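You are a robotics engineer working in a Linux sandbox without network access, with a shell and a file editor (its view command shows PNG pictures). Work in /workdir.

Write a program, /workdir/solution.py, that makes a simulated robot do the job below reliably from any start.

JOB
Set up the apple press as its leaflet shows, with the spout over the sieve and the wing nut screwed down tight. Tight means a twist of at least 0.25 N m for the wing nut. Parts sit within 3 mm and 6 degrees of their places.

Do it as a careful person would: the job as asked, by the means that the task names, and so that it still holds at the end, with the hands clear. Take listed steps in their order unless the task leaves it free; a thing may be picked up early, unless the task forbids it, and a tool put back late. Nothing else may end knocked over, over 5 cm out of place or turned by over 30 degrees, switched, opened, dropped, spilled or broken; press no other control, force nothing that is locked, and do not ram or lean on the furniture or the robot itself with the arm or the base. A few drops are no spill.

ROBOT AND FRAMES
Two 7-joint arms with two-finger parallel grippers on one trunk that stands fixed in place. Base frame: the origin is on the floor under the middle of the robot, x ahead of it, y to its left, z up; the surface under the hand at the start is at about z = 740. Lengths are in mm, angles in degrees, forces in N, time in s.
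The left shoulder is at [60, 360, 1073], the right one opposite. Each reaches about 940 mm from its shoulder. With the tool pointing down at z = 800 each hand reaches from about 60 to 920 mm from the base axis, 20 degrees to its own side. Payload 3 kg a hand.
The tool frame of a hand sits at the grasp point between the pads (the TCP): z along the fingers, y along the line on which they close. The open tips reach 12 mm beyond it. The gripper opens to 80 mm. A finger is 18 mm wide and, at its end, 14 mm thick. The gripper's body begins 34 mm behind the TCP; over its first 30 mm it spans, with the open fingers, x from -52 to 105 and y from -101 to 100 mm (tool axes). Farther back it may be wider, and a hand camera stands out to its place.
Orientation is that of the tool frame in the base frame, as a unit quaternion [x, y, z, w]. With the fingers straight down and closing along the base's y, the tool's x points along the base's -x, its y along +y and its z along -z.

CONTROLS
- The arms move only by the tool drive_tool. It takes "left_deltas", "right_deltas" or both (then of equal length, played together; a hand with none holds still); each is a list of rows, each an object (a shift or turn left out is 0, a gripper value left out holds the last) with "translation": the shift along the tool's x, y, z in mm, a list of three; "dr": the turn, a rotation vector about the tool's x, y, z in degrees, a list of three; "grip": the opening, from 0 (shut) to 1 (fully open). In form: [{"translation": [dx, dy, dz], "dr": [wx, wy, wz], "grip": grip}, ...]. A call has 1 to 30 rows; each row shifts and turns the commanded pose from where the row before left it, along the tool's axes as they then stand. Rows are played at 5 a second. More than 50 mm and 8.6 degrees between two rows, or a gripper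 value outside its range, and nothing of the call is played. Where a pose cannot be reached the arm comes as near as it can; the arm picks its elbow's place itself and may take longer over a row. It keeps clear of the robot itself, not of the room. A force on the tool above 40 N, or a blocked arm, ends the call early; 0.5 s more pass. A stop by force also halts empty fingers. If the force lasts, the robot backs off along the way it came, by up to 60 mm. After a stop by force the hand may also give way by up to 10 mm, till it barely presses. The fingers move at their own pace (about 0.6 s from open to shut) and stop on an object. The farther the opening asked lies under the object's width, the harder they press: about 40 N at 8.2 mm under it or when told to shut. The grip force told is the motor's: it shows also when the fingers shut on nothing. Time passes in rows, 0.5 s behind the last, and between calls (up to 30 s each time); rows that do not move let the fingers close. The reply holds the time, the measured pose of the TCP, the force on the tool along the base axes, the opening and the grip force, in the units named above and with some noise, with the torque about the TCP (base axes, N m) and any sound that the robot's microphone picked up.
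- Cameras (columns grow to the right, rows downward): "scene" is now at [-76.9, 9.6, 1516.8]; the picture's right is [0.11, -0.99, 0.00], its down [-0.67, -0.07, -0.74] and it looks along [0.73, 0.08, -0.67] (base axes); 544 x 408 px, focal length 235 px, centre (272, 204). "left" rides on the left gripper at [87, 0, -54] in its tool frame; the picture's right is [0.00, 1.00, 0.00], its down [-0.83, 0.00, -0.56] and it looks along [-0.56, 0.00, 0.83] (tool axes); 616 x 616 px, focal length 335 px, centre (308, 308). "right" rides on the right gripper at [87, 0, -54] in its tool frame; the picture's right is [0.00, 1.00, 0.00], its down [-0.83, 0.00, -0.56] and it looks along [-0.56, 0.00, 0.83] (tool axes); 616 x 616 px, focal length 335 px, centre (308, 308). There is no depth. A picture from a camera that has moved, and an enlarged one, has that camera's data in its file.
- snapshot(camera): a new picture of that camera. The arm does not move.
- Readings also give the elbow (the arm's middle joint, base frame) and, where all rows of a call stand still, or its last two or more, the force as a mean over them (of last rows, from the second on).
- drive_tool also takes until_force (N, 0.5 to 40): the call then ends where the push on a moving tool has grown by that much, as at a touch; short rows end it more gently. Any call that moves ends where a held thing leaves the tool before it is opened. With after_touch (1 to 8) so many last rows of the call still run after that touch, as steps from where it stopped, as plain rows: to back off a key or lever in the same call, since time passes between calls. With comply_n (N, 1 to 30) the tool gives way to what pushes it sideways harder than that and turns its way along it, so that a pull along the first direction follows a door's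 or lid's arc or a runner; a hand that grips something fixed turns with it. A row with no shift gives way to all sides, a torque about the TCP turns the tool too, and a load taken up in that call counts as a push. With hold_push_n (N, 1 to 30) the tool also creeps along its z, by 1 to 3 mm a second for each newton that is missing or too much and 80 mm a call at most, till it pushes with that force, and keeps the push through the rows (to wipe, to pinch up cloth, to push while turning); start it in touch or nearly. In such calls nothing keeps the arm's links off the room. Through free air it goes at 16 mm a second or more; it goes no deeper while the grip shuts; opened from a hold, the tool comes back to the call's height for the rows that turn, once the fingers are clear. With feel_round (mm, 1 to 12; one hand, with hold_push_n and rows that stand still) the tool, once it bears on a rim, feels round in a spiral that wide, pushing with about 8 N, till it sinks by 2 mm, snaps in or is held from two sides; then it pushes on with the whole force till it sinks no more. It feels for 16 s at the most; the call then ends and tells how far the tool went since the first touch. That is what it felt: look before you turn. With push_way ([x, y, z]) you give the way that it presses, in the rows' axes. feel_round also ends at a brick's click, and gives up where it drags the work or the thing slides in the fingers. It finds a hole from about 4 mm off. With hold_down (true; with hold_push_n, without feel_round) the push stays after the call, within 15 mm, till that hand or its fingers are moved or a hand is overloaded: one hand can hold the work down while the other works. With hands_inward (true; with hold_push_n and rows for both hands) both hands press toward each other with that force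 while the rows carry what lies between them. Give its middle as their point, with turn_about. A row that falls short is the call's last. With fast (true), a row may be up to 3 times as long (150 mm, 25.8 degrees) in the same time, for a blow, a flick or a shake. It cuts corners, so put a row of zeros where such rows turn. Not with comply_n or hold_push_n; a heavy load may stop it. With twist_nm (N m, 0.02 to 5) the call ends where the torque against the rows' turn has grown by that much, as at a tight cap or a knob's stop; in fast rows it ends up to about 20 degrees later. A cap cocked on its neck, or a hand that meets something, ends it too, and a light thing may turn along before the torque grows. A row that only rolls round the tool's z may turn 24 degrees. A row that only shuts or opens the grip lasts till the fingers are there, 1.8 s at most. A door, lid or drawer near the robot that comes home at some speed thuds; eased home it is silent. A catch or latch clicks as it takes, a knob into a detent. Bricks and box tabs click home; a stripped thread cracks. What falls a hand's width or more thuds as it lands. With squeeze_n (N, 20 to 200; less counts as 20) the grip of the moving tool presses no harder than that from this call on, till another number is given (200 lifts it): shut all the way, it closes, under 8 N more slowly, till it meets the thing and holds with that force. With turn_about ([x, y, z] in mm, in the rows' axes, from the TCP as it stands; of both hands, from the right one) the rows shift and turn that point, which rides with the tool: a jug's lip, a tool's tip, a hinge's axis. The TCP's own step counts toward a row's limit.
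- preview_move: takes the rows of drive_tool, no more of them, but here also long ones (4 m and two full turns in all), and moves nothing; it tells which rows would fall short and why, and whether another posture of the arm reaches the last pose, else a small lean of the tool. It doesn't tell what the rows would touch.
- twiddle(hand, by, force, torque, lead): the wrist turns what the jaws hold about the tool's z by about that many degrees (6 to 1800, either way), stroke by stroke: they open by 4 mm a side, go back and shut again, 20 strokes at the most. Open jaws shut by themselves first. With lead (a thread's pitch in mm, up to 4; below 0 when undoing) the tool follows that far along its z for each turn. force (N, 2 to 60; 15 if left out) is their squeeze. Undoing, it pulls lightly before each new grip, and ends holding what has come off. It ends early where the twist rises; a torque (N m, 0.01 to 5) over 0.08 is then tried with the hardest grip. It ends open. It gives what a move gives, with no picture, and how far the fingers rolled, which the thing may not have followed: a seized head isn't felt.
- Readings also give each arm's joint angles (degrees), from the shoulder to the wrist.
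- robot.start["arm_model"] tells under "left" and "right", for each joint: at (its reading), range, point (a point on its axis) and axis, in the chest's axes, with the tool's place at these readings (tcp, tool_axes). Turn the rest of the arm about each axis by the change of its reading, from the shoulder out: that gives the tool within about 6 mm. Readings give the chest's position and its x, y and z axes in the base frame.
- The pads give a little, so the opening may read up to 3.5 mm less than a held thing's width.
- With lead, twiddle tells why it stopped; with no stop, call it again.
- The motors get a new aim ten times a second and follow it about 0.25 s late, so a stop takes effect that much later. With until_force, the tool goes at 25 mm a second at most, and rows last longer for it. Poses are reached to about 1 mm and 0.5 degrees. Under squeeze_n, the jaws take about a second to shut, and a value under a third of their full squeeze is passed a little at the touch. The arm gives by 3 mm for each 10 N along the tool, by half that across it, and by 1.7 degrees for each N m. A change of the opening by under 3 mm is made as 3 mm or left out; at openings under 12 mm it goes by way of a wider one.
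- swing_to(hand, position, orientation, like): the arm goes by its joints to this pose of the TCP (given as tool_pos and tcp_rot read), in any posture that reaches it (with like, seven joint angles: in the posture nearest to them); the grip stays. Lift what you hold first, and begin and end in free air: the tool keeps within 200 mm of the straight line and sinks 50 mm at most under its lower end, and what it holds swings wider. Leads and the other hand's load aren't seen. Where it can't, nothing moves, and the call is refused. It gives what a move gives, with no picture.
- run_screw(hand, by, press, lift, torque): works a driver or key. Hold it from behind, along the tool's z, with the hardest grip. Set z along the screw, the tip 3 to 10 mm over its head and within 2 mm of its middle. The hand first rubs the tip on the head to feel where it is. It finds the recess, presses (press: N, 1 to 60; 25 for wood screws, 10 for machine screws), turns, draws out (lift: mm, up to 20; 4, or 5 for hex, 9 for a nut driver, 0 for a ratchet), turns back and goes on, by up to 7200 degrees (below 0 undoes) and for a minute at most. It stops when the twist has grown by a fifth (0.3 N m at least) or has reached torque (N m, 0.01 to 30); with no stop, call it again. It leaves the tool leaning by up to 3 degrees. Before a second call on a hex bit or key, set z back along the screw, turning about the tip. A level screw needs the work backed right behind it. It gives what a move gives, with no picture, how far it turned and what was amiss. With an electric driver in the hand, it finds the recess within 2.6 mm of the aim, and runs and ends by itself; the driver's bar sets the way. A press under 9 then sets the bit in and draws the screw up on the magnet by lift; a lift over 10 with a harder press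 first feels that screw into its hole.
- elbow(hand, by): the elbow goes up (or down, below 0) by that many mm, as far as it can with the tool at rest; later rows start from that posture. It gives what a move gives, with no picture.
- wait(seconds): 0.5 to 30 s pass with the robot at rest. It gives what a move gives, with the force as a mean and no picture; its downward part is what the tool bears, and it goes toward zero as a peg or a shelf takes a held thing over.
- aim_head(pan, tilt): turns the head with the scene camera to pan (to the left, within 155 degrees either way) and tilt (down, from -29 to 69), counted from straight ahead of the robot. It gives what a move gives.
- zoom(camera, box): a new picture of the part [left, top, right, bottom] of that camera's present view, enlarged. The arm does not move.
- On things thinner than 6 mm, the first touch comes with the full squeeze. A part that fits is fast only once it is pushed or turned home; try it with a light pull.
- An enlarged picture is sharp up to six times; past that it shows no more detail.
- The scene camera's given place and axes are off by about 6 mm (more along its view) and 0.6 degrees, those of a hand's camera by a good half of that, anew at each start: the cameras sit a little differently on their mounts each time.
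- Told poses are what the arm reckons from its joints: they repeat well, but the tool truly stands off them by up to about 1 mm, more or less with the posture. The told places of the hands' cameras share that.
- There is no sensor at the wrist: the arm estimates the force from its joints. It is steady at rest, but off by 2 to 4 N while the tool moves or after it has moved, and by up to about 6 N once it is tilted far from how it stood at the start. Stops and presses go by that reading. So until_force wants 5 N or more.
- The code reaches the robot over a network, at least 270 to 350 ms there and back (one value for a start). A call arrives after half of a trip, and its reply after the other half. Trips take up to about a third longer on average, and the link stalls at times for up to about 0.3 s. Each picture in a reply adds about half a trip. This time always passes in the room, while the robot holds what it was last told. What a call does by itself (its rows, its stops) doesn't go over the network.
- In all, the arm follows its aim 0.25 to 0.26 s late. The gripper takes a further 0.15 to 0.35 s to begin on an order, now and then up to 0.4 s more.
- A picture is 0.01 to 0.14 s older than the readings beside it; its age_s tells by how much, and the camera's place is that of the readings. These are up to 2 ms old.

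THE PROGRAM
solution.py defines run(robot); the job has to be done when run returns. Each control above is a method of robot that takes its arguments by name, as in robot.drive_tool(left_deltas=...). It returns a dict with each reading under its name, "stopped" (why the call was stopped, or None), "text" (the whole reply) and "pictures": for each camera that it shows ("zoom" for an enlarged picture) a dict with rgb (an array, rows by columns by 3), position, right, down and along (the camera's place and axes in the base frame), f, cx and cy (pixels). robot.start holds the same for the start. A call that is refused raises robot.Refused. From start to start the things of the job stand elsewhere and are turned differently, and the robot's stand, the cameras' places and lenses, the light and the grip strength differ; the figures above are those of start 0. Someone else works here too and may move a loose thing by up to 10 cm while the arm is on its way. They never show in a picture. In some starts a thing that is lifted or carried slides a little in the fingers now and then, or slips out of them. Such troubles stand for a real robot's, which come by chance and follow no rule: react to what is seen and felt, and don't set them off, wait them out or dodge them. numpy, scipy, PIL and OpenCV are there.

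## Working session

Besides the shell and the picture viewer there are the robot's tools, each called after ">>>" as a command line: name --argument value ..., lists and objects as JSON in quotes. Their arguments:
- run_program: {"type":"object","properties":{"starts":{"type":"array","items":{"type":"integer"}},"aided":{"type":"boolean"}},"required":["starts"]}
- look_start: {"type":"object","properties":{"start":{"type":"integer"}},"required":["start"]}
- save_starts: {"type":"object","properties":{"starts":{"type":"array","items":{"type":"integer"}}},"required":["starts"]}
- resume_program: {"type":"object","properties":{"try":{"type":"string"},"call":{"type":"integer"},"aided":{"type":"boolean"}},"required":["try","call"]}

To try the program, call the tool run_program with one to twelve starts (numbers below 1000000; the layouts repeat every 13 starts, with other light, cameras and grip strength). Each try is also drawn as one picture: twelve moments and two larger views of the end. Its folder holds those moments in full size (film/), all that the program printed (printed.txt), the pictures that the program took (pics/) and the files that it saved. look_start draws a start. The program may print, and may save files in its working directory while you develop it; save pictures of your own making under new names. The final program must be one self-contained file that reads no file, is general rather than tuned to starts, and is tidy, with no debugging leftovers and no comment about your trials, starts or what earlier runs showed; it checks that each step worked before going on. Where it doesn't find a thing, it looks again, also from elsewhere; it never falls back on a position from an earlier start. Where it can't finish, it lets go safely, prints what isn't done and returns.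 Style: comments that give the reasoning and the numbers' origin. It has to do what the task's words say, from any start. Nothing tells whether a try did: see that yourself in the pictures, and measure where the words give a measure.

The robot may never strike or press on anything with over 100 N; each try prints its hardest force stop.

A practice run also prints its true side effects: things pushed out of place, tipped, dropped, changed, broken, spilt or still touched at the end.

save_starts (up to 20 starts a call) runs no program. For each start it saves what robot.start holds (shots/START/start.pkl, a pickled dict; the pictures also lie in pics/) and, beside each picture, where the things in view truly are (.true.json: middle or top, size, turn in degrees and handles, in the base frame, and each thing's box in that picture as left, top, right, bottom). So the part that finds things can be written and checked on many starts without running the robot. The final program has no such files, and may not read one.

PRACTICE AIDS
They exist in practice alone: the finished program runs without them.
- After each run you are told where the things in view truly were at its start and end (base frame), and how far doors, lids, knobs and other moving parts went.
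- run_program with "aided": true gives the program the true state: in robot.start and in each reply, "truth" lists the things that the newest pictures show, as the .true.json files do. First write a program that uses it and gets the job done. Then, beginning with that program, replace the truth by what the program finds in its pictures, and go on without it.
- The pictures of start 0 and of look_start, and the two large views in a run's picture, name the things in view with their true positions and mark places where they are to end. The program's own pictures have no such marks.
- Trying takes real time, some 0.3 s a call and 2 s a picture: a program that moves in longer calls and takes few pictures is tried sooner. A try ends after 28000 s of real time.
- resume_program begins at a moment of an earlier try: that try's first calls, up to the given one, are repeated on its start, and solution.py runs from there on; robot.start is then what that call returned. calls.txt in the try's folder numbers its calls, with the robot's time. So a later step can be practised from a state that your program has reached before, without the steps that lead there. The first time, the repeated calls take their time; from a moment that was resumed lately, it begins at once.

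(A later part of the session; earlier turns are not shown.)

```bash
cd /workdir; cat dev/offl.py dev/mont.py; ls runs/081_start1035/pics | wc -l; ls runs/081_start1035/pics | grep png | tail -130 | tr '\n' ' '; echo; awk '{print}' runs/081_start1035/calls.txt | tail -330 | awk '{printf "%s:%s:%s ", $1,$2,substr($4,1,4)}' | cut -c1-6000
```

```text
from common import *
import os
def load(run):
    out=[]
    for f in sorted(glob.glob(f'/workdir/runs/{run}/pics/*.png'),key=lambda f:int(os.path.basename(f).split('_')[0])):
        n,c=os.path.basename(f)[:-4].split('_')
        if n=='000': continue
        p=json.load(open(f[:-4]+'.json')); p['file']=f; p['n']=int(n); p['c']=c; out.append(p)
    return out
def view(p,mount,o=80):
    p=dict(p); p['rgb']=np.array(Image.open(p['file']).convert('RGB')); return hand_view(p,told_tool(p),mount,o)
def cal(P,st):
    S=flat_pose(st[0],st[1],TABLE_Z,st[2]+90)@shift(30); res={}
    for side,idx in (('left',[0,1,2,3,12,13,14,15]),('right',[4,5,6,7,8,9,10,11])):
        m,T,sh=calibrate([(view(P[i],CAMERA),told_tool(P[i])) for i in idx],S); res[side]=(m,T); print(side,sh,difference(T,S))
    return res
def rel(S,step,T):
    place=S@step.place; m=inv(place)@T; mid=step.kind.shape.middle
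    return np.r_[apply(m,mid)-mid,wrap(yaw_of(m),step.kind.period or 1)]
import sys
from PIL import Image, ImageDraw
def mont(files,out,cols=3,size=None,rot=0):
    ims=[Image.open(f).convert('RGB').rotate(rot) for f in files]
    if size: ims=[i.resize((size,int(size*i.height/i.width)),Image.LANCZOS) for i in ims]
    w=max(i.width for i in ims);h=max(i.height for i in ims)
    W=Image.new('RGB',(w*min(cols,len(ims)),h*((len(ims)+cols-1)//cols)))
    for k,i in enumerate(ims):
        ImageDraw.Draw(i).text((3,3),files[k].split('/')[-1],fill=(255,255,0))
        W.paste(i,(w*(k%cols),h*(k//cols)))
    W.save(out)
if __name__=='__main__':
    cols,size,rot=map(int,sys.argv[1:4])
    mont(sys.argv[4:],'/tmp/m.png',cols,size or None,rot)
1208
576_right.png 578_right.png 584_right.png 586_right.png 590_right.png 592_right.png 597_right.png 599_right.png 603_right.png 605_right.png 610_right.png 614_right.png 618_right.png 623_right.png 624_right.png 626_right.png 631_right.png 633_right.png 637_right.png 639_right.png 644_right.png 648_left.png 652_left.png 656_left.png 657_left.png 659_left.png 664_left.png 667_right.png 671_right.png 675_right.png 676_right.png 678_right.png 683_right.png 687_right.png 691_right.png 696_right.png 697_right.png 699_right.png 704_right.png 709_right.png 712_left.png 716_left.png 721_left.png 723_left.png 725_left.png 728_left.png 732_zoom.png 735_zoom.png 738_zoom.png 742_zoom.png 744_left.png 746_left.png 749_left.png 751_left.png 754_right.png 756_right.png 758_right.png 760_right.png 764_zoom.png 767_zoom.png 770_zoom.png 775_zoom.png 778_left.png 783_left.png 786_left.png 788_left.png 790_left.png 793_left.png 797_zoom.png 800_zoom.png 803_zoom.png 807_zoom.png 810_left.png 815_left.png 818_left.png 820_left.png 822_left.png 827_left.png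 830_zoom.png 833_zoom.png 837_zoom.png 841_zoom.png 846_left.png 852_left.png 855_left.png 857_left.png 859_left.png 862_left.png 865_zoom.png 868_zoom.png 871_zoom.png 875_zoom.png 879_left.png 884_left.png 887_left.png 889_left.png 891_left.png 894_left.png 897_zoom.png 900_zoom.png 903_zoom.png 907_zoom.png 911_left.png 916_left.png 919_left.png 921_left.png 923_left.png 926_left.png 929_zoom.png 932_zoom.png 935_zoom.png 940_zoom.png 946_left.png 951_left.png 954_left.png 956_left.png 958_left.png 961_left.png 964_zoom.png 967_zoom.png 970_zoom.png 974_zoom.png 978_left.png 983_left.png 986_left.png 988_left.png 990_left.png 993_left.png 996_zoom.png 999_zoom.png 
1562:5369.3:zoom 1563:5372.8:driv 1564:5374.1:wait 1565:5374.5:zoom 1566:5378.0:driv 1567:5379.4:wait 1568:5379.7:zoom 1569:5386.8:driv 1570:5388.7:driv 1571:5390.0:wait 1572:5390.4:zoom 1573:5400.3:driv 1574:5400.6:snap 1575:5403.9:driv 1576:5404.2:snap 1577:5409.7:driv 1578:5411.3:elbo 1579:5411.6:snap 1580:5414.9:driv 1581:5415.2:snap 1582:5421.1:driv 1583:5423.8:driv 1584:5424.3:snap 1585:5427.6:driv 1586:5427.9:snap 1587:5433.4:driv 1588:5433.7:snap 1589:5436.9:driv 1590:5437.3:snap 1591:5443.3:driv 1592:5444.8:swin 1593:5448.8:driv 1594:5450.1:wait 1595:5450.5:zoom 1596:5453.9:driv 1597:5455.3:wait 1598:5455.6:zoom 1599:5459.1:driv 1600:5460.5:wait 1601:5460.9:zoom 1602:5468.0:driv 1603:5469.8:driv 1604:5471.1:wait 1605:5471.5:zoom 1606:5507.2:driv 1607:5514.8:driv 1608:5515.1:snap 1609:5518.7:driv 1610:5528.9:driv 1611:5531.5:driv 1612:5531.9:snap 1613:5535.4:driv 1614:5535.7:snap 1615:5539.2:driv 1616:5539.6:snap 1617:5546.6:driv 1618:5548.4:driv 1619:5548.8:snap 1620:5555.7:driv 1621:5557.0:wait 1622:5557.4:zoom 1623:5560.8:driv 1624:5562.1:wait 1625:5562.5:zoom 1626:5565.9:driv 1627:5567.3:wait 1628:5567.6:zoom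 1629:5574.7:driv 1630:5576.5:driv 1631:5577.8:wait 1632:5578.2:zoom 1633:5587.7:driv 1634:5588.1:snap 1635:5591.4:driv 1636:5591.8:snap 1637:5597.2:driv 1638:5599.0:elbo 1639:5599.3:snap 1640:5602.6:driv 1641:5602.9:snap 1642:5608.8:driv 1643:5611.5:driv 1644:5611.9:snap 1645:5615.1:driv 1646:5615.5:snap 1647:5620.9:driv 1648:5621.3:snap 1649:5624.5:driv 1650:5624.9:snap 1651:5630.8:driv 1652:5632.3:swin 1653:5636.2:driv 1654:5637.6:wait 1655:5637.9:zoom 1656:5641.4:driv 1657:5642.7:wait 1658:5643.0:zoom 1659:5646.5:driv 1660:5647.8:wait 1661:5648.2:zoom 1662:5655.3:driv 1663:5657.2:driv 1664:5658.5:wait 1665:5658.9:zoom 1666:5694.9:driv 1667:5702.6:driv 1668:5702.9:snap 1669:5707.5:driv 1670:5709.3:driv 1671:5711.6:driv 1672:5713.6:driv 1673:5714.0:snap 1674:5721.4:driv 1675:5723.4:driv 1676:5723.8:snap 1677:5727.2:driv 1678:5727.6:snap 1679:5731.0:driv 1680:5731.4:snap 1681:5738.5:driv 1682:5740.4:driv 1683:5740.7:snap 1684:5771.9:driv 1685:5773.2:wait 1686:5773.6:zoom 1687:5777.1:driv 1688:5778.4:wait 1689:5778.8:zoom 1690:5782.2:driv 1691:5783.6:wait 1692:5783.9:zoom 1693:5791.0:driv 1694:5793.1:driv 1695:5794.4:wait 1696:5794.7:zoom 1697:5830.3:driv 1698:5837.9:driv 1699:5838.3:snap 1700:5842.8:driv 1701:5844.3:driv 1702:5846.6:driv 1703:5848.6:driv 1704:5849.0:snap 1705:5857.2:driv 1706:5858.6:driv 1707:5859.0:snap 1708:5862.4:driv 1709:5862.8:snap 1710:5866.2:driv 1711:5866.8:snap 1712:5873.9:driv 1713:5875.7:driv 1714:5877.4:elbo 1715:5877.7:snap 1716:5910.4:driv 1717:5911.8:wait 1718:5912.1:zoom 1719:5915.6:driv 1720:5916.9:wait 1721:5917.3:zoom 1722:5920.7:driv 1723:5922.1:wait 1724:5922.4:zoom 1725:5929.5:driv 1726:5931.3:driv 1727:5933.3:elbo 1728:5934.6:wait 1729:5935.0:zoom 1730:5945.3:driv 1731:5950.8:swin 1732:5983.6:driv 1733:5991.1:driv 1734:5991.4:snap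 1735:5994.9:driv 1736:6005.2:driv 1737:6007.8:driv 1738:6008.2:snap 1739:6011.7:driv 1740:6012.0:snap 1741:6015.5:driv 1742:6015.8:snap 1743:6022.9:driv 1744:6024.8:driv 1745:6025.1:snap 1746:6032.1:driv 1747:6033.5:wait 1748:6033.8:zoom 1749:6037.3:driv 1750:6038.6:wait 1751:6039.0:zoom 1752:6042.5:driv 1753:6043.8:wait 1754:6044.2:zoom 1755:6051.2:driv 1756:6053.1:driv 1757:6054.4:wait 1758:6054.8:zoom 1759:6064.7:driv 1760:6065.1:snap 1761:6068.4:driv 1762:6068.7:snap 1763:6074.2:driv 1764:6075.7:elbo 1765:6076.1:snap 1766:6079.3:driv 1767:6079.7:snap 1768:6085.5:driv 1769:6088.2:driv 1770:6088.6:snap 1771:6091.8:driv 1772:6092.2:snap 1773:6097.6:driv 1774:6098.0:snap 1775:6101.3:driv 1776:6101.6:snap 1777:6107.6:driv 1778:6109.1:swin 1779:6112.9:driv 1780:6114.3:wait 1781:6114.6:zoom 1782:6118.0:driv 1783:6119.4:wait 1784:6119.8:zoom 1785:6123.2:driv 1786:6124.6:wait 1787:6124.9:zoom 1788:6132.0:driv 1789:6133.8:driv 1790:6135.1:wait 1791:6135.5:zoom 1792:6171.3:driv 1793:6178.9:driv 1794:6179.2:snap 1795:6183.7:driv 1796:6185.7:driv 1797:6187.9:driv 1798:6189.9:driv 1799:6190.3:snap 1800:6198.4:driv 1801:6200.0:driv 1802:6200.4:snap 1803:6203.9:driv 1804:6204.2:snap 1805:6207.6:driv 1806:6208.0:snap 1807:6215.1:driv 1808:6216.9:driv 1809:6217.2:snap 1810:6244.5:driv 1811:6245.8:wait 1812:6246.1:zoom 1813:6249.6:driv 1814:6250.9:wait 1815:6251.3:zoom 1816:6254.7:driv 1817:6256.1:wait 1818:6256.4:zoom 1819:6263.5:driv 1820:6265.3:driv 1821:6266.6:wait 1822:6267.0:zoom 1823:6302.6:driv 1824:6310.2:driv 1825:6310.5:snap 1826:6314.0:driv 1827:6324.2:driv 1828:6327.0:driv 1829:6329.0:elbo 1830:6329.4:snap 1831:6332.8:driv 1832:6333.1:snap 1833:6336.6:driv 1834:6336.9:snap 1835:6344.1:driv 1836:6345.9:driv 1837:6346.3:snap 1838:6362.5:driv 1839:6363.8:wait 1840:6364.2:zoom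 1841:6367.6:driv 1842:6368.9:wait 1843:6369.3:zoom 1844:6372.7:driv 1845:6374.1:wait 1846:6374.4:zoom 1847:6381.6:driv 1848:6383.4:driv 1849:6384.8:wait 1850:6385.1:zoom 1851:6394.7:driv 1852:6396.3:elbo 1853:6396.6:snap 1854:6399.9:driv 1855:6400.2:snap 1856:6405.7:driv 1857:6406.0:snap 1858:6409.3:driv 1859:6409.6:snap 1860:6415.5:driv 1861:6418.2:swin 1862:6420.9:driv 1863:6421.3:snap 1864:6424.5:driv 1865:6424.9:snap 1866:6430.3:driv 1867:6430.7:snap 1868:6433.9:driv 1869:6434.3:snap 1870:6440.2:driv 1871:6441.7:swin 1872:6445.6:driv 1873:6447.0:wait 1874:6447.4:zoom 1875:6450.8:driv 1876:6452.2:wait 1877:6452.5:zoom 1878:6456.0:driv 1879:6457.3:wait 1880:6457.6:zoom 1881:6464.8:driv 1882:6466.6:driv 1883:6467.9:wait 1884:6468.3:zoom 1885:6504.2:driv 1886:6511.9:driv 1887:6512.2:snap 1888:6515.8:driv 1889:6522.9:driv 1890:6526.1:driv 1891:6527.8:driv 
```

View /workdir/runs/081_start1046/film.png

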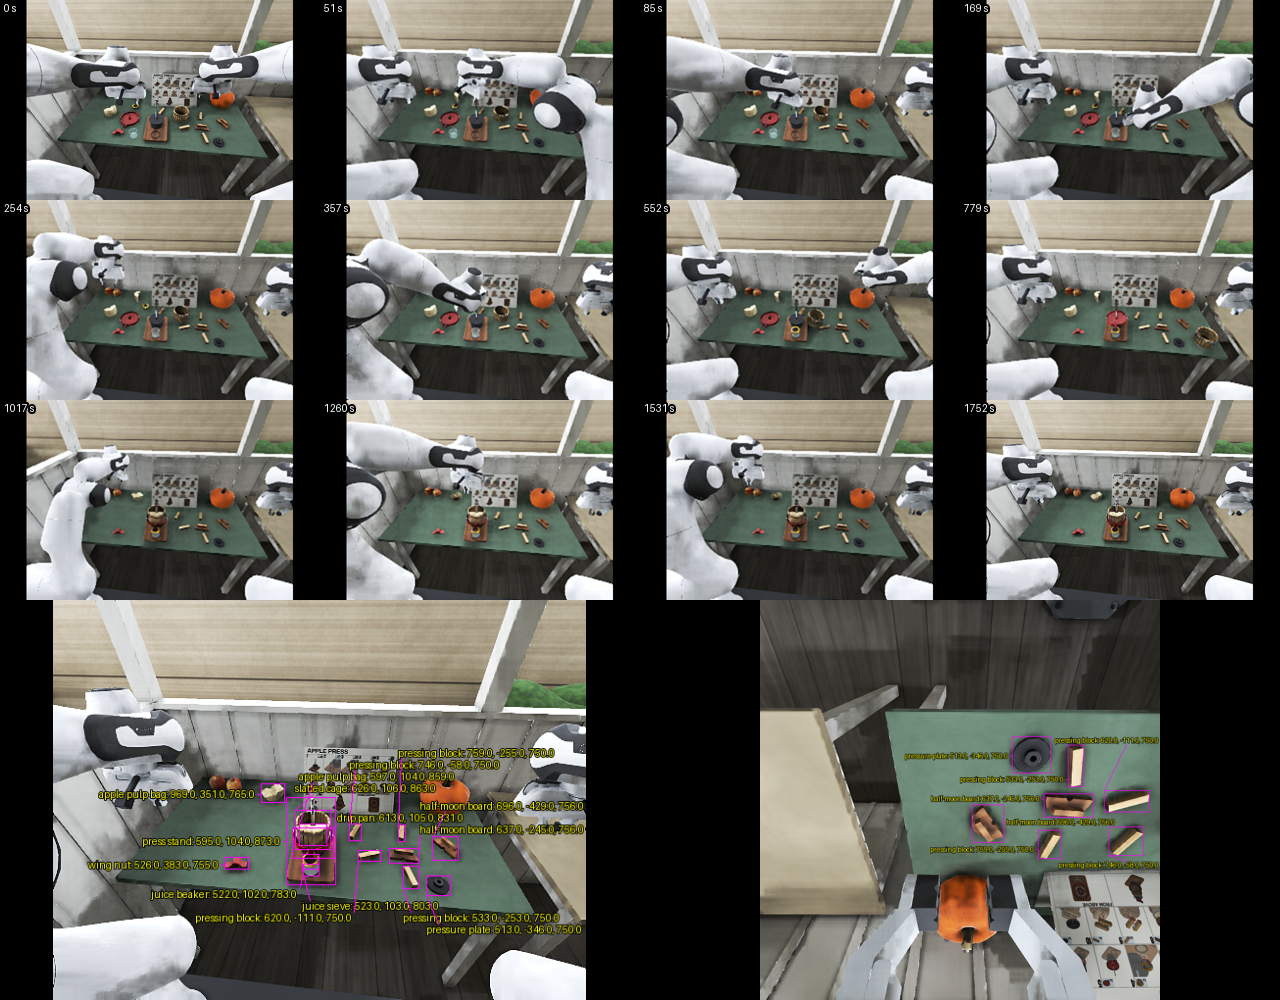

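```bash
cd /workdir; ls runs/081_start1035/pics | grep png | sort -n | awk -F_ '$1>700' | tr '\n' ' ' | cut -c1-300; echo; P=runs/081_start1035/pics; python3 - <<'E'
import re
L=[l.split() for l in open('/workdir/runs/081_start1035/calls.txt')]
# print the moments after long thinking (plans)
for i in range(1,len(L)):
    if int(L[i][0])>700 and float(L[i][1])-float(L[i-1][1])>28: print(L[i][0],L[i][1],[x[3][:4] for x in L[i:i+9]])
E
ls $P | grep png | sort -n | tail -8; ls runs/081_start1046/pics | grep png | sort -n | tail -110 | tr '\n' ' '
```

```text
704_right.png 709_right.png 712_left.png 716_left.png 721_left.png 723_left.png 725_left.png 728_left.png 732_zoom.png 735_zoom.png 738_zoom.png 742_zoom.png 744_left.png 746_left.png 749_left.png 751_left.png 754_right.png 756_right.png 758_right.png 760_right.png 764_zoom.png 767_zoom.png 770_zoom

714 1897.4 ['driv', 'driv', 'snap', 'driv', 'driv', 'driv', 'driv', 'snap', 'driv']
745 2024.0 ['driv', 'driv', 'snap', 'driv', 'driv', 'driv', 'driv', 'snap', 'driv']
780 2168.9 ['driv', 'driv', 'snap', 'driv', 'driv', 'driv', 'driv', 'snap', 'driv']
811 2297.3 ['driv', 'driv', 'snap', 'driv', 'driv', 'driv', 'driv', 'snap', 'driv']
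842 2424.4 ['driv', 'driv', 'snap', 'driv', 'driv', 'driv', 'driv', 'snap', 'driv']
876 2567.0 ['driv', 'driv', 'snap', 'driv', 'driv', 'driv', 'driv', 'snap', 'driv']
907 2695.5 ['driv', 'driv', 'snap', 'driv', 'driv', 'driv', 'driv', 'snap', 'driv']
938 2821.3 ['driv', 'driv', 'snap', 'driv', 'driv', 'driv', 'driv', 'snap', 'driv']
972 2962.3 ['driv', 'driv', 'snap', 'driv', 'driv', 'driv', 'driv', 'snap', 'driv']
1003 3090.0 ['driv', 'driv', 'snap', 'driv', 'driv', 'driv', 'driv', 'snap', 'driv']
1034 3217.6 ['driv', 'driv', 'snap', 'driv', 'driv', 'driv', 'driv', 'snap', 'driv']
1068 3360.5 ['driv', 'driv', 'snap', 'driv', 'driv', 'driv', 'driv', 'snap', 'driv']
1099 3490.0 ['driv', 'driv', 'snap', 'driv', 'driv', 'driv', 'driv', 'snap', 'driv']
1130 3619.7 ['driv', 'driv', 'snap', 'driv', 'driv', 'driv', 'driv', 'snap', 'driv']
1164 3762.7 ['driv', 'driv', 'snap', 'driv', 'driv', 'driv', 'driv', 'snap', 'driv']
1195 3890.0 ['driv', 'driv', 'snap', 'driv', 'driv', 'driv', 'driv', 'snap', 'driv']
1226 4019.8 ['driv', 'driv', 'snap', 'driv', 'driv', 'driv', 'driv', 'snap', 'driv']
1245 4097.0 ['driv', 'wait', 'zoom', 'driv', 'wait', 'zoom', 'driv', 'wait', 'zoom']
1258 4155.1 ['driv', 'driv', 'snap', 'driv', 'driv', 'driv', 'driv', 'snap', 'driv']
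1292 4299.8 ['driv', 'driv', 'snap', 'driv', 'driv', 'driv', 'driv', 'snap', 'driv']
1323 4428.6 ['driv', 'driv', 'snap', 'driv', 'driv', 'driv', 'driv', 'snap', 'driv']
1354 4558.9 ['driv', 'driv', 'snap', 'driv', 'driv', 'driv', 'driv', 'snap', 'driv']
1373 4634.1 ['driv', 'wait', 'zoom', 'driv', 'wait', 'zoom', 'driv', 'wait', 'zoom']
1388 4705.0 ['driv', 'driv', 'snap', 'driv', 'driv', 'driv', 'driv', 'snap', 'driv']
1406 4777.4 ['driv', 'wait', 'zoom', 'driv', 'wait', 'zoom', 'driv', 'wait', 'zoom']
1419 4836.1 ['driv', 'driv', 'snap', 'driv', 'driv', 'driv', 'driv', 'snap', 'driv']
1481 5029.5 ['driv', 'driv', 'snap', 'driv', 'driv', 'driv', 'driv', 'snap', 'driv']
1512 5161.3 ['driv', 'driv', 'snap', 'driv', 'driv', 'driv', 'driv', 'snap', 'driv']
1530 5235.7 ['driv', 'wait', 'zoom', 'driv', 'wait', 'zoom', 'driv', 'wait', 'zoom']
1546 5308.7 ['driv', 'driv', 'snap', 'driv', 'driv', 'driv', 'snap', 'driv', 'snap']
1606 5507.2 ['driv', 'driv', 'snap', 'driv', 'driv', 'driv', 'snap', 'driv', 'snap']
1666 5694.9 ['driv', 'driv', 'snap', 'driv', 'driv', 'driv', 'driv', 'snap', 'driv']
1684 5771.9 ['driv', 'wait', 'zoom', 'driv', 'wait', 'zoom', 'driv', 'wait', 'zoom']
1697 5830.3 ['driv', 'driv', 'snap', 'driv', 'driv', 'driv', 'driv', 'snap', 'driv']
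1716 5910.4 ['driv', 'wait', 'zoom', 'driv', 'wait', 'zoom', 'driv', 'wait', 'zoom']
1732 5983.6 ['driv', 'driv', 'snap', 'driv', 'driv', 'driv', 'snap', 'driv', 'snap']
1792 6171.3 ['driv', 'driv', 'snap', 'driv', 'driv', 'driv', 'driv', 'snap', 'driv']
1823 6302.6 ['driv', 'driv', 'snap', 'driv', 'driv', 'driv', 'elbo', 'snap', 'driv']
1885 6504.2 ['driv', 'driv', 'snap', 'driv', 'driv', 'driv', 'driv']
1950_right.png
1952_right.png
1954_right.png
1959_zoom.png
1962_zoom.png
1965_zoom.png
1969_zoom.png
1972_left.png
306_zoom.png 309_zoom.png 313_zoom.png 318_right.png 322_right.png 326_right.png 327_right.png 329_right.png 335_right.png 339_left.png 343_left.png 347_left.png 348_left.png 351_left.png 356_left.png 359_zoom.png 362_zoom.png 365_zoom.png 369_zoom.png 374_left.png 378_left.png 383_left.png 386_left.png 389_left.png 392_left.png 395_zoom.png 399_zoom.png 403_zoom.png 406_zoom.png 408_left.png 410_left.png 412_left.png 414_left.png 417_right.png 419_right.png 421_right.png 423_right.png 429_zoom.png 432_zoom.png 435_zoom.png 439_zoom.png 444_left.png 448_left.png 451_left.png 453_left.png 455_left.png 458_zoom.png 463_zoom.png 467_zoom.png 470_zoom.png 472_left.png 474_left.png 476_left.png 478_left.png 482_right.png 484_right.png 486_right.png 488_right.png 493_zoom.png 497_zoom.png 500_zoom.png 504_zoom.png 506_left.png 508_left.png 510_left.png 513_left.png 517_right.png 519_right.png 521_right.png 523_right.png 528_zoom.png 531_zoom.png 534_zoom.png 538_zoom.png 541_left.png 543_left.png 545_left.png 547_left.png 551_right.png 553_right.png 555_right.png 557_right.png 562_zoom.png 565_zoom.png 568_zoom.png 572_zoom.png 575_left.png 577_left.png 579_left.png 581_left.png 585_right.png 587_right.png 589_right.png 591_right.png 596_zoom.png 599_zoom.png 602_zoom.png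 606_zoom.png 609_left.png 611_left.png 613_left.png 615_left.png 619_right.png 621_right.png 623_right.png 625_right.png 630_zoom.png 633_zoom.png 636_zoom.png 640_zoom.png 
```

```bash
cd /workdir; P=runs/081_start1035/pics; python3 dev/mont.py 4 310 0 $P/732_zoom.png $P/735_zoom.png $P/738_zoom.png $P/742_zoom.png $P/764_zoom.png $P/767_zoom.png $P/778_left.png $P/783_left.png $P/797_zoom.png $P/800_zoom.png $P/803_zoom.png $P/807_zoom.png $P/810_left.png $P/815_left.png $P/830_zoom.png $P/833_zoom.png; cp /tmp/m.png /tmp/m1.png; P=runs/081_start1046/pics; python3 dev/mont.py 4 310 0 $P/374_left.png $P/378_left.png $P/383_left.png $P/386_left.png $P/395_zoom.png $P/399_zoom.png $P/403_zoom.png $P/406_zoom.png $P/444_left.png $P/448_left.png $P/451_left.png $P/453_left.png $P/458_zoom.png $P/463_zoom.png $P/467_zoom.png $P/470_zoom.png
```

```text
(no output)
```

View /tmp/m1.png

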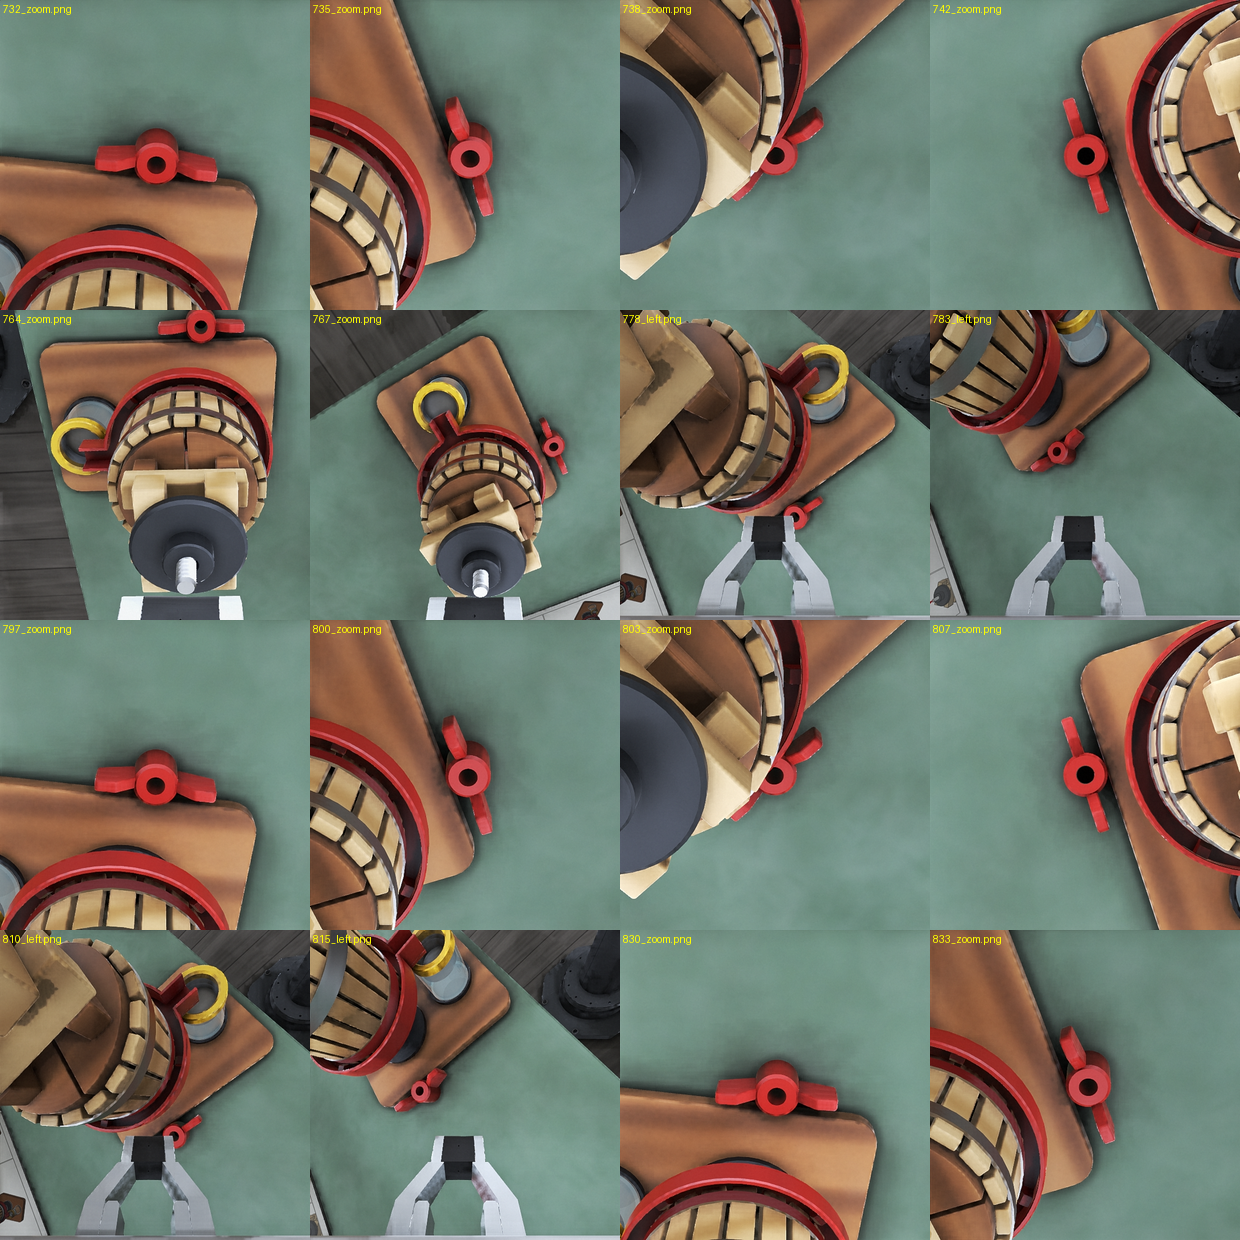

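View /tmp/m.png

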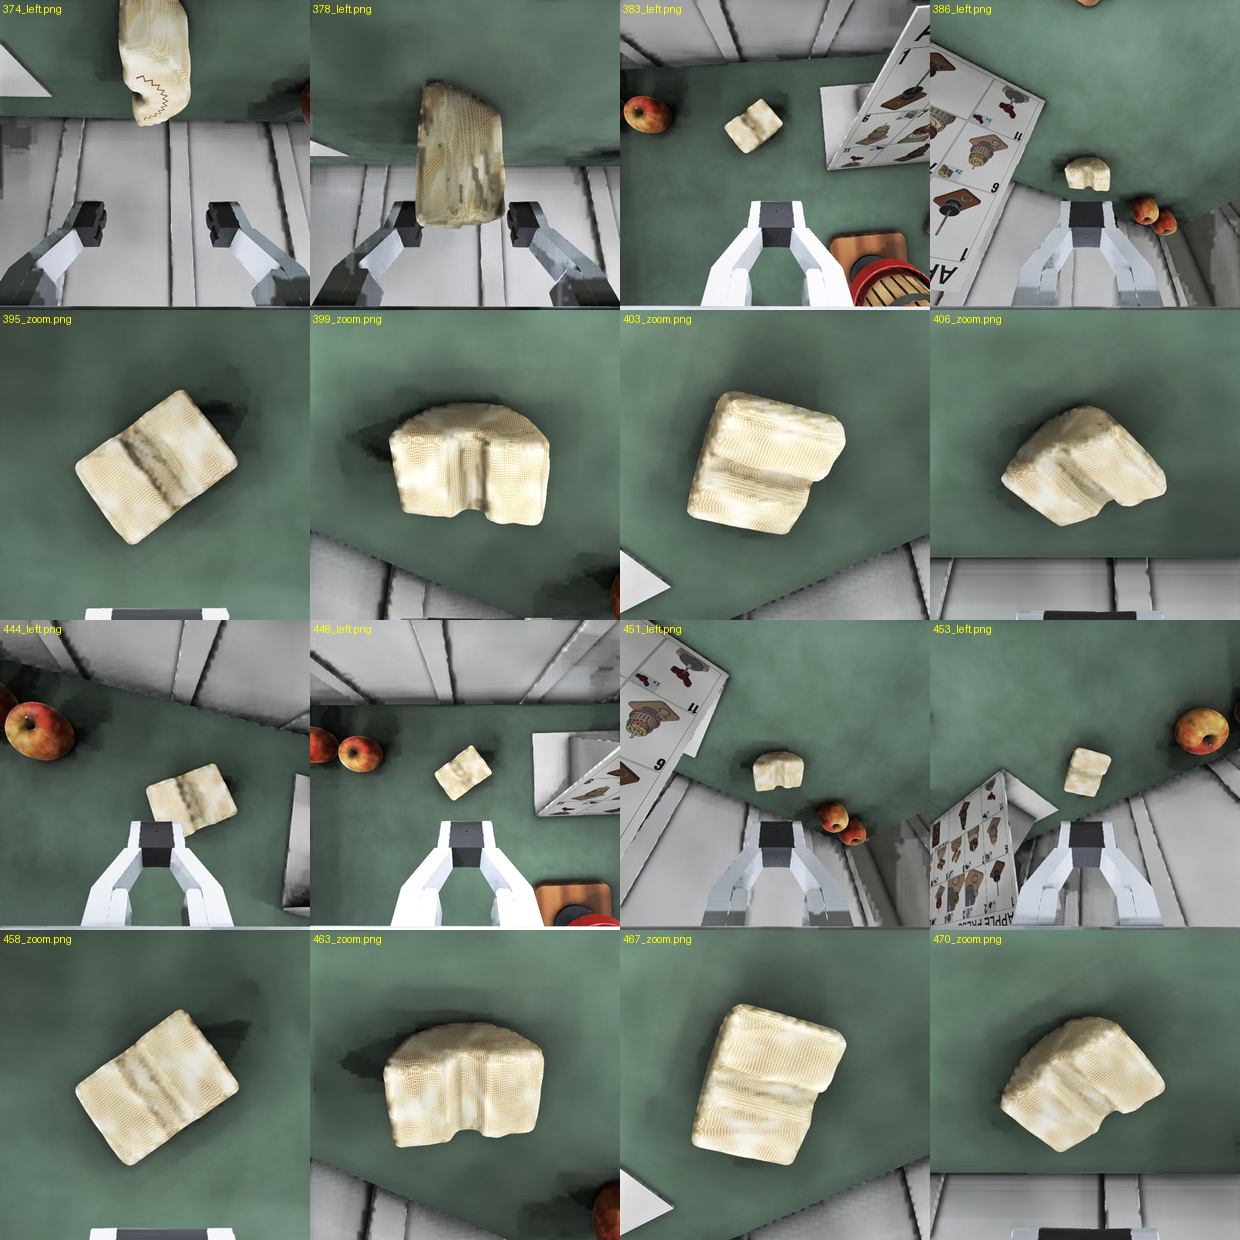

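```bash
cd /workdir; cat dev/kin.py; cat dev/mk.sh; sed -n 268,328p src/g_job.py; grep -n "def presses_at" -A22 src/f_plan.py; grep -n "PRESSES" src/f_plan.py
```

```text
# kinematic dry run of the planner: kin.py first last [random]
exec(open('/workdir/dev/common.py').read())
clutter=lambda *a:JOB[0].clutter
JOB=[None]
class Mock:
    class Refused(Exception): pass
    def __init__(s,start): s.start=start; s.job=None; s.rows=0
    def arm(s,k): return [a for a in s.job.arms if a.side+'_deltas' in k][0]
    def drive_tool(s,**k):
        a=s.arm(k); T=a.pose; q7=a.reading('joint angles')[6]; o=a.opening; P=[]
        for r in k[a.side+'_deltas']:
            T=T@shift(*r.get('translation',(0,0,0)))@turn(np.array(r.get('dr',(0,0,0)),float)); P.append(T); o=r['grip']*80 if 'grip' in r else o; s.rows+=1
        if o==0 and s.job.move: o=s.job.move.grasp.width
        q,st=a.chain.postures(np.array(P)); q[:,6]=np.unwrap(np.r_[q7,q[:,6]],period=360)[1:]
        stop='touch' if s.job.move and not s.job.move.grasp.width and 'until_force' in k and len(P)==1 else None
        return {a.side+'_tool_pos':T[:3,3],a.side+'_tcp_rot':Rotation.from_matrix(T[:3,:3]).as_quat(),a.side+'_opening':o,a.side+'_joint angles':q[-1],'stopped':stop}
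Arm.raise_elbow=Arm.regain_posture=lambda s:None
def locate(kind,T,*a,**k): return T,1.0
class Dry(Job):
    def look(s,arm): return None
    def measure_grip(s,*a): return True
    def measured(s,thing,views): return thing.pose if not s.checks or s.checks<4 or thing.kind is not BAG else thing.pose
    def look_around(s,*a): return s.arms[0],[]
    def true_bags(s): s.checks=0
    def search(s,thing):
        if lean_of(thing.kind,thing.pose)>1:
            m=thing.middle; T=righted(thing.kind,toppled(thing.kind,thing.pose)); s.out.append(f'->{lean_of(thing.kind,T):.0f}')
            if lean_of(thing.kind,T)<4: T=flat_pose(0,0,0,yaw_of(T@inv(thing.kind.rest)))@thing.kind.rest
            thing.pose=s.landings(thing.kind,T,[m[:2]])[0]
        return s.arms[0]
    def inspect(s): pass
    def check_stand(s,a): pass
    def overview(s): return []
    def still_there(s,*a): return True
    def screw(s): s.tight=True
    def plan(s,step):
        t=time.time(); m,final=super().plan(step); t=time.time()-t
        if len(s.out)>14: raise KeyboardInterrupt
        if any(v>7 for v in s.mishaps.values()): s.out.append('noroute%d'%sum(v>7 for v in s.mishaps.values()))
        if m and (not final or m.cost>4): s.out.append(f"{'' if final else 'aside-' if m.grasp.width else 'drag-'}{m.thing.kind.name.split()[-1]}@{len(s.built)}:{m.arm.side[0]}{m.cost:.1f}/{m.grasp.cost:.1f}"+(f"({t:.0f}s)" if t>6 else ''))
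        return m,final
def make(n,random=False):
    f=SURVEYS[n%13]; truth,log,start=pickle.load(open(f,'rb')); robot=Mock(start); job=Dry(robot); robot.job=JOB[0]=job; job.out=[]
    job.top,job.clutter=pickle.load(open(f[:-4]+'_clutter.pkl','rb'))
    tp=true_poses(truth); job.things=[Thing(KINDS[k],T) for k,T in sorted(tp,key=lambda e:e[0]!='stand')]; job.stand=job.things[0]
    job.layout=int(f.split('start')[1].split('/')[0])%13
    for a in job.arms: a.stand=job.stand.pose; a.drive([a.home])
    if random:
        rng=np.random.default_rng(n); inside=ndimage.distance_transform_edt(np.pad(job.top,1))[1:-1,1:-1]*CELL
        for t in job.things[1:]*2:
            tree=cKDTree(job.room(t).points[:,:2]); c=t.middle; old=t.pose
            for _ in range(60):
                t.pose=shift(*c[:2]+rng.uniform(-130,130,2))@turn(rng.uniform(0,360)*EZ)@shift(*-c[:2])@old; p=t.points[::7,:2]
                ij=np.clip(((p-(AREA[0][0],AREA[1][0]))/CELL).astype(int),0,np.array(inside.shape)-1)
                far=780 if t.kind in(BEAKER,SIEVE,PLATE) else 900
                if tree.query(p)[0].min()>28 and inside[tuple(ij.T)].min()>15 and min(norm((t.middle-a.shoulder)[:2]) for a in job.arms)<far and t.middle[0]>490: break
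            else: t.pose=old
    return job
if __name__=='__main__':
    import builtins
    for n in range(int(sys.argv[1]),int(sys.argv[2])):
        job=make(n,len(sys.argv)>3); t=time.time(); msgs=Counter(); print=lambda s:msgs.update([f"{len(job.built)}{s[14:]}"])
        try: job.assemble(); res='ok'
        except (Trouble,KeyboardInterrupt) as e:
            res='FAIL '+' '.join(f"{t.middle[:2].round()} d{min(norm((t.middle-a.shoulder)[:2]) for a in job.arms):.0f} r{wrap(yaw_of(t.pose)-heading(t.middle-min(job.arms,key=lambda a:norm(t.middle-a.shoulder)).shoulder)):.0f}" for t in job.loose() if t.kind is STEPS[len(job.built)].kind)
        builtins.print(n,f'L{job.layout}',res,f"{time.time()-t:.0f}s rows {job.link.robot.rows}",*job.out[:9],dict(msgs) or '',flush=True)
#!/bin/bash
# mk.sh tail [run call]
cd /workdir; cp dev/$1.py /tmp/tail.py
if [ -n "$2" ]; then f=$(ls /workdir/runs/$2*/state_$3.pkl); sed -i "s#^RESUME=None#RESUME='$f'#" /tmp/tail.py; fi
python3 dev/build.py dev/x_log.py /tmp/tail.py && python3 -m pyflakes solution.py 2>/dev/null | grep -v redefinition; python3 -c "import ast;ast.parse(open('solution.py').read())"
            return LOOK_HEIGHT
        return max(LOOK_HEIGHT, TABLE_Z + TIP_Z + 25 - thing.points[:, 2].min())

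    def rate(self, arm, thing, grasps, poses, lift, room):
        """Moves that have the hand on a thing at the best of these poses, one for each grasp."""
        return [Move(cost + 0.4 * self.mishaps[arm, id(grasp)] ** 2, arm, thing, grasp, T, T)
                for grasp, cost, T in zip(grasps, *rate_grasps(arm, grasps, poses, lift, room))]

    def departures(self, arm, thing, table=GRASPS):
        return self.rate(arm, thing, table[thing.kind.name], turns_of(thing.kind, thing.pose), self.lift_for(thing), self.room())

    def arrivals(self, arm, thing, step, grasps):
        pose = raised(arm.stand @ step.place, step.drop)
        return self.rate(arm, thing, grasps, turns_of(thing.kind, pose), step.over - step.drop, self.room(thing))

    @staticmethod
    def joined(starts, ends):
        """The moves from each start to the end with the same grasp."""
        return [a._replace(cost=a.cost + b.cost + a.grasp.cost, goal=b.goal) for a, b in zip(starts, ends)]

    @staticmethod
    def cheapest(moves):
        return min((m for m in moves if m and np.isfinite(m.cost)), key=lambda m: m.cost, default=None)

    @staticmethod
    def best_few(moves, number=5):
        return sorted((m for m in moves if np.isfinite(m.cost)), key=lambda m: m.cost + m.grasp.cost)[:number]

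    def free_spots(self, thing, arms, elsewhere):
        """Places on the table with room for a thing, the handiest for these arms first."""
        radius = norm((thing.kind.shape.skin - thing.kind.shape.middle)[:, :2]).max()
        cells, room = grid(*AREA), self.room(None if elsewhere else thing, finished=True)
        air, inside = cKDTree(room.points[:, :2]).query(cells)[0] - radius, room.inside_edge(cells) - radius
        cost = sum(np.abs(norm(cells - arm.shoulder[:2]) - HANDY_REACH) for arm in arms)
        cost += 3 * np.maximum(0, HANDY_AIR - air) + 3 * np.maximum(0, 90 - inside)  # and well away from the table's edge
        cost[(air < 14) | (inside < 15)] = np.inf
        spots = []
        while len(spots) < 4 and np.isfinite(cost.min()):
            spots.append(cells[cost.argmin()])
            cost[norm(cells - spots[-1]) < 90] = np.inf
        return spots

    @staticmethod
    def landings(kind, attitude, spots):
        """The poses in which a thing, held in this attitude and turned about the vertical, touches the table at the spots."""
        down = shift(*-apply(attitude, kind.shape.middle)[:2], -apply(attitude, kind.shape.skin)[:, 2].min()) @ attitude
        return [flat_pose(*spot, TABLE_Z, yaw) @ down for spot in spots for yaw in range(0, 360, 30)]

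    def plan_detour(self, starts, ends):
        """The cheapest move to a spot on the table from which the part can be brought to one of the ends."""
        moves = []
        for first, second in itertools.product(self.arms, self.arms):
            before, after = (self.best_few([m for m in some if m.arm is arm]) for some, arm in ((starts, first), (ends, second)))
            if not before or not after:
                continue
            thing = before[0].thing
            before, room = [m for m in before if m.thing is thing], self.room(thing)
            least = sum(m[0].cost + m[0].grasp.cost for m in (before, after))
            for pose in self.landings(thing.kind, thing.kind.rest, self.free_spots(thing, (first, second), False)):
                if moves and self.cheapest(moves).cost < least + 1.0:
                    break
84:def presses_at(tops, pose):
85-    """The shut fingers just over these points, to shove a part at this pose where no grasp fits."""
86-    leans = [(0, 0), *itertools.product((20, 32, 44), (0, -30, 30, -60, 60, 180)), (20, 90), (20, -90), (32, 150), (32, -150)]
87-    presses = []
88-    for top, angle, (lean, roll) in itertools.product(tops, range(0, 360, 15), leans):
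89-        T = turn(angle * EZ) @ turn(lean * EY) @ DOWN @ turn(roll * EZ)
90-        lowest = np.r_[-np.sign(T[2, :2].round(6)) * (8.75, 14), 12]  # the fingertips' face, edge or corner that touches
91-        T[:3, 3] = top + 2 * EZ - apply(T, lowest)
92-        presses.append(Grasp(inv(pose) @ T, 0, 0, (lean / 60) ** 2 + abs(roll) / 60))
93-    return presses
94-
95-
96-# The leaflet's steps, part by part.  `place` is in the stand's frame; the heights add up from the parts' sizes.  `entry`
97-# is how far above its place a part is still clear of what it has to go into, `over` of everything.  A bag ends 8 below
98-# the cage's rim, where no finger fits, and so slides the last `drop` by itself.  The nut slips 9 onto the spindle
99-# before its thread takes.
100-Step = namedtuple("Step", "kind place entry over drop")
101-STEPS = (
102-    Step(BEAKER, shift(RING_X, 0, 18), 11, 70, 0),
103-    Step(SIEVE, shift(RING_X, 0, 49.7), 23, 55, 0),
104-    Step(PAN, flat_pose(0, 0, 80, 180), 192, 215, 0),
105-    Step(CAGE, shift(z=83.3), 25, 212, 0),
106-    *(Step(BAG, flat_pose(0, 0, 83.3, yaw), 86, 212, 25) for yaw in (90, -90)),
195:PRESSES = {BLOCK.name: presses_at([(0, 0, 20), (32, 0, 20)], BLOCK.rest),
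201:WIDE_PRESSES = [pinch(*apply(turn(side * angle * EZ), (side * along, 29, 0))[:2], 0, way * 90 + side * angle, -way * lean,
```

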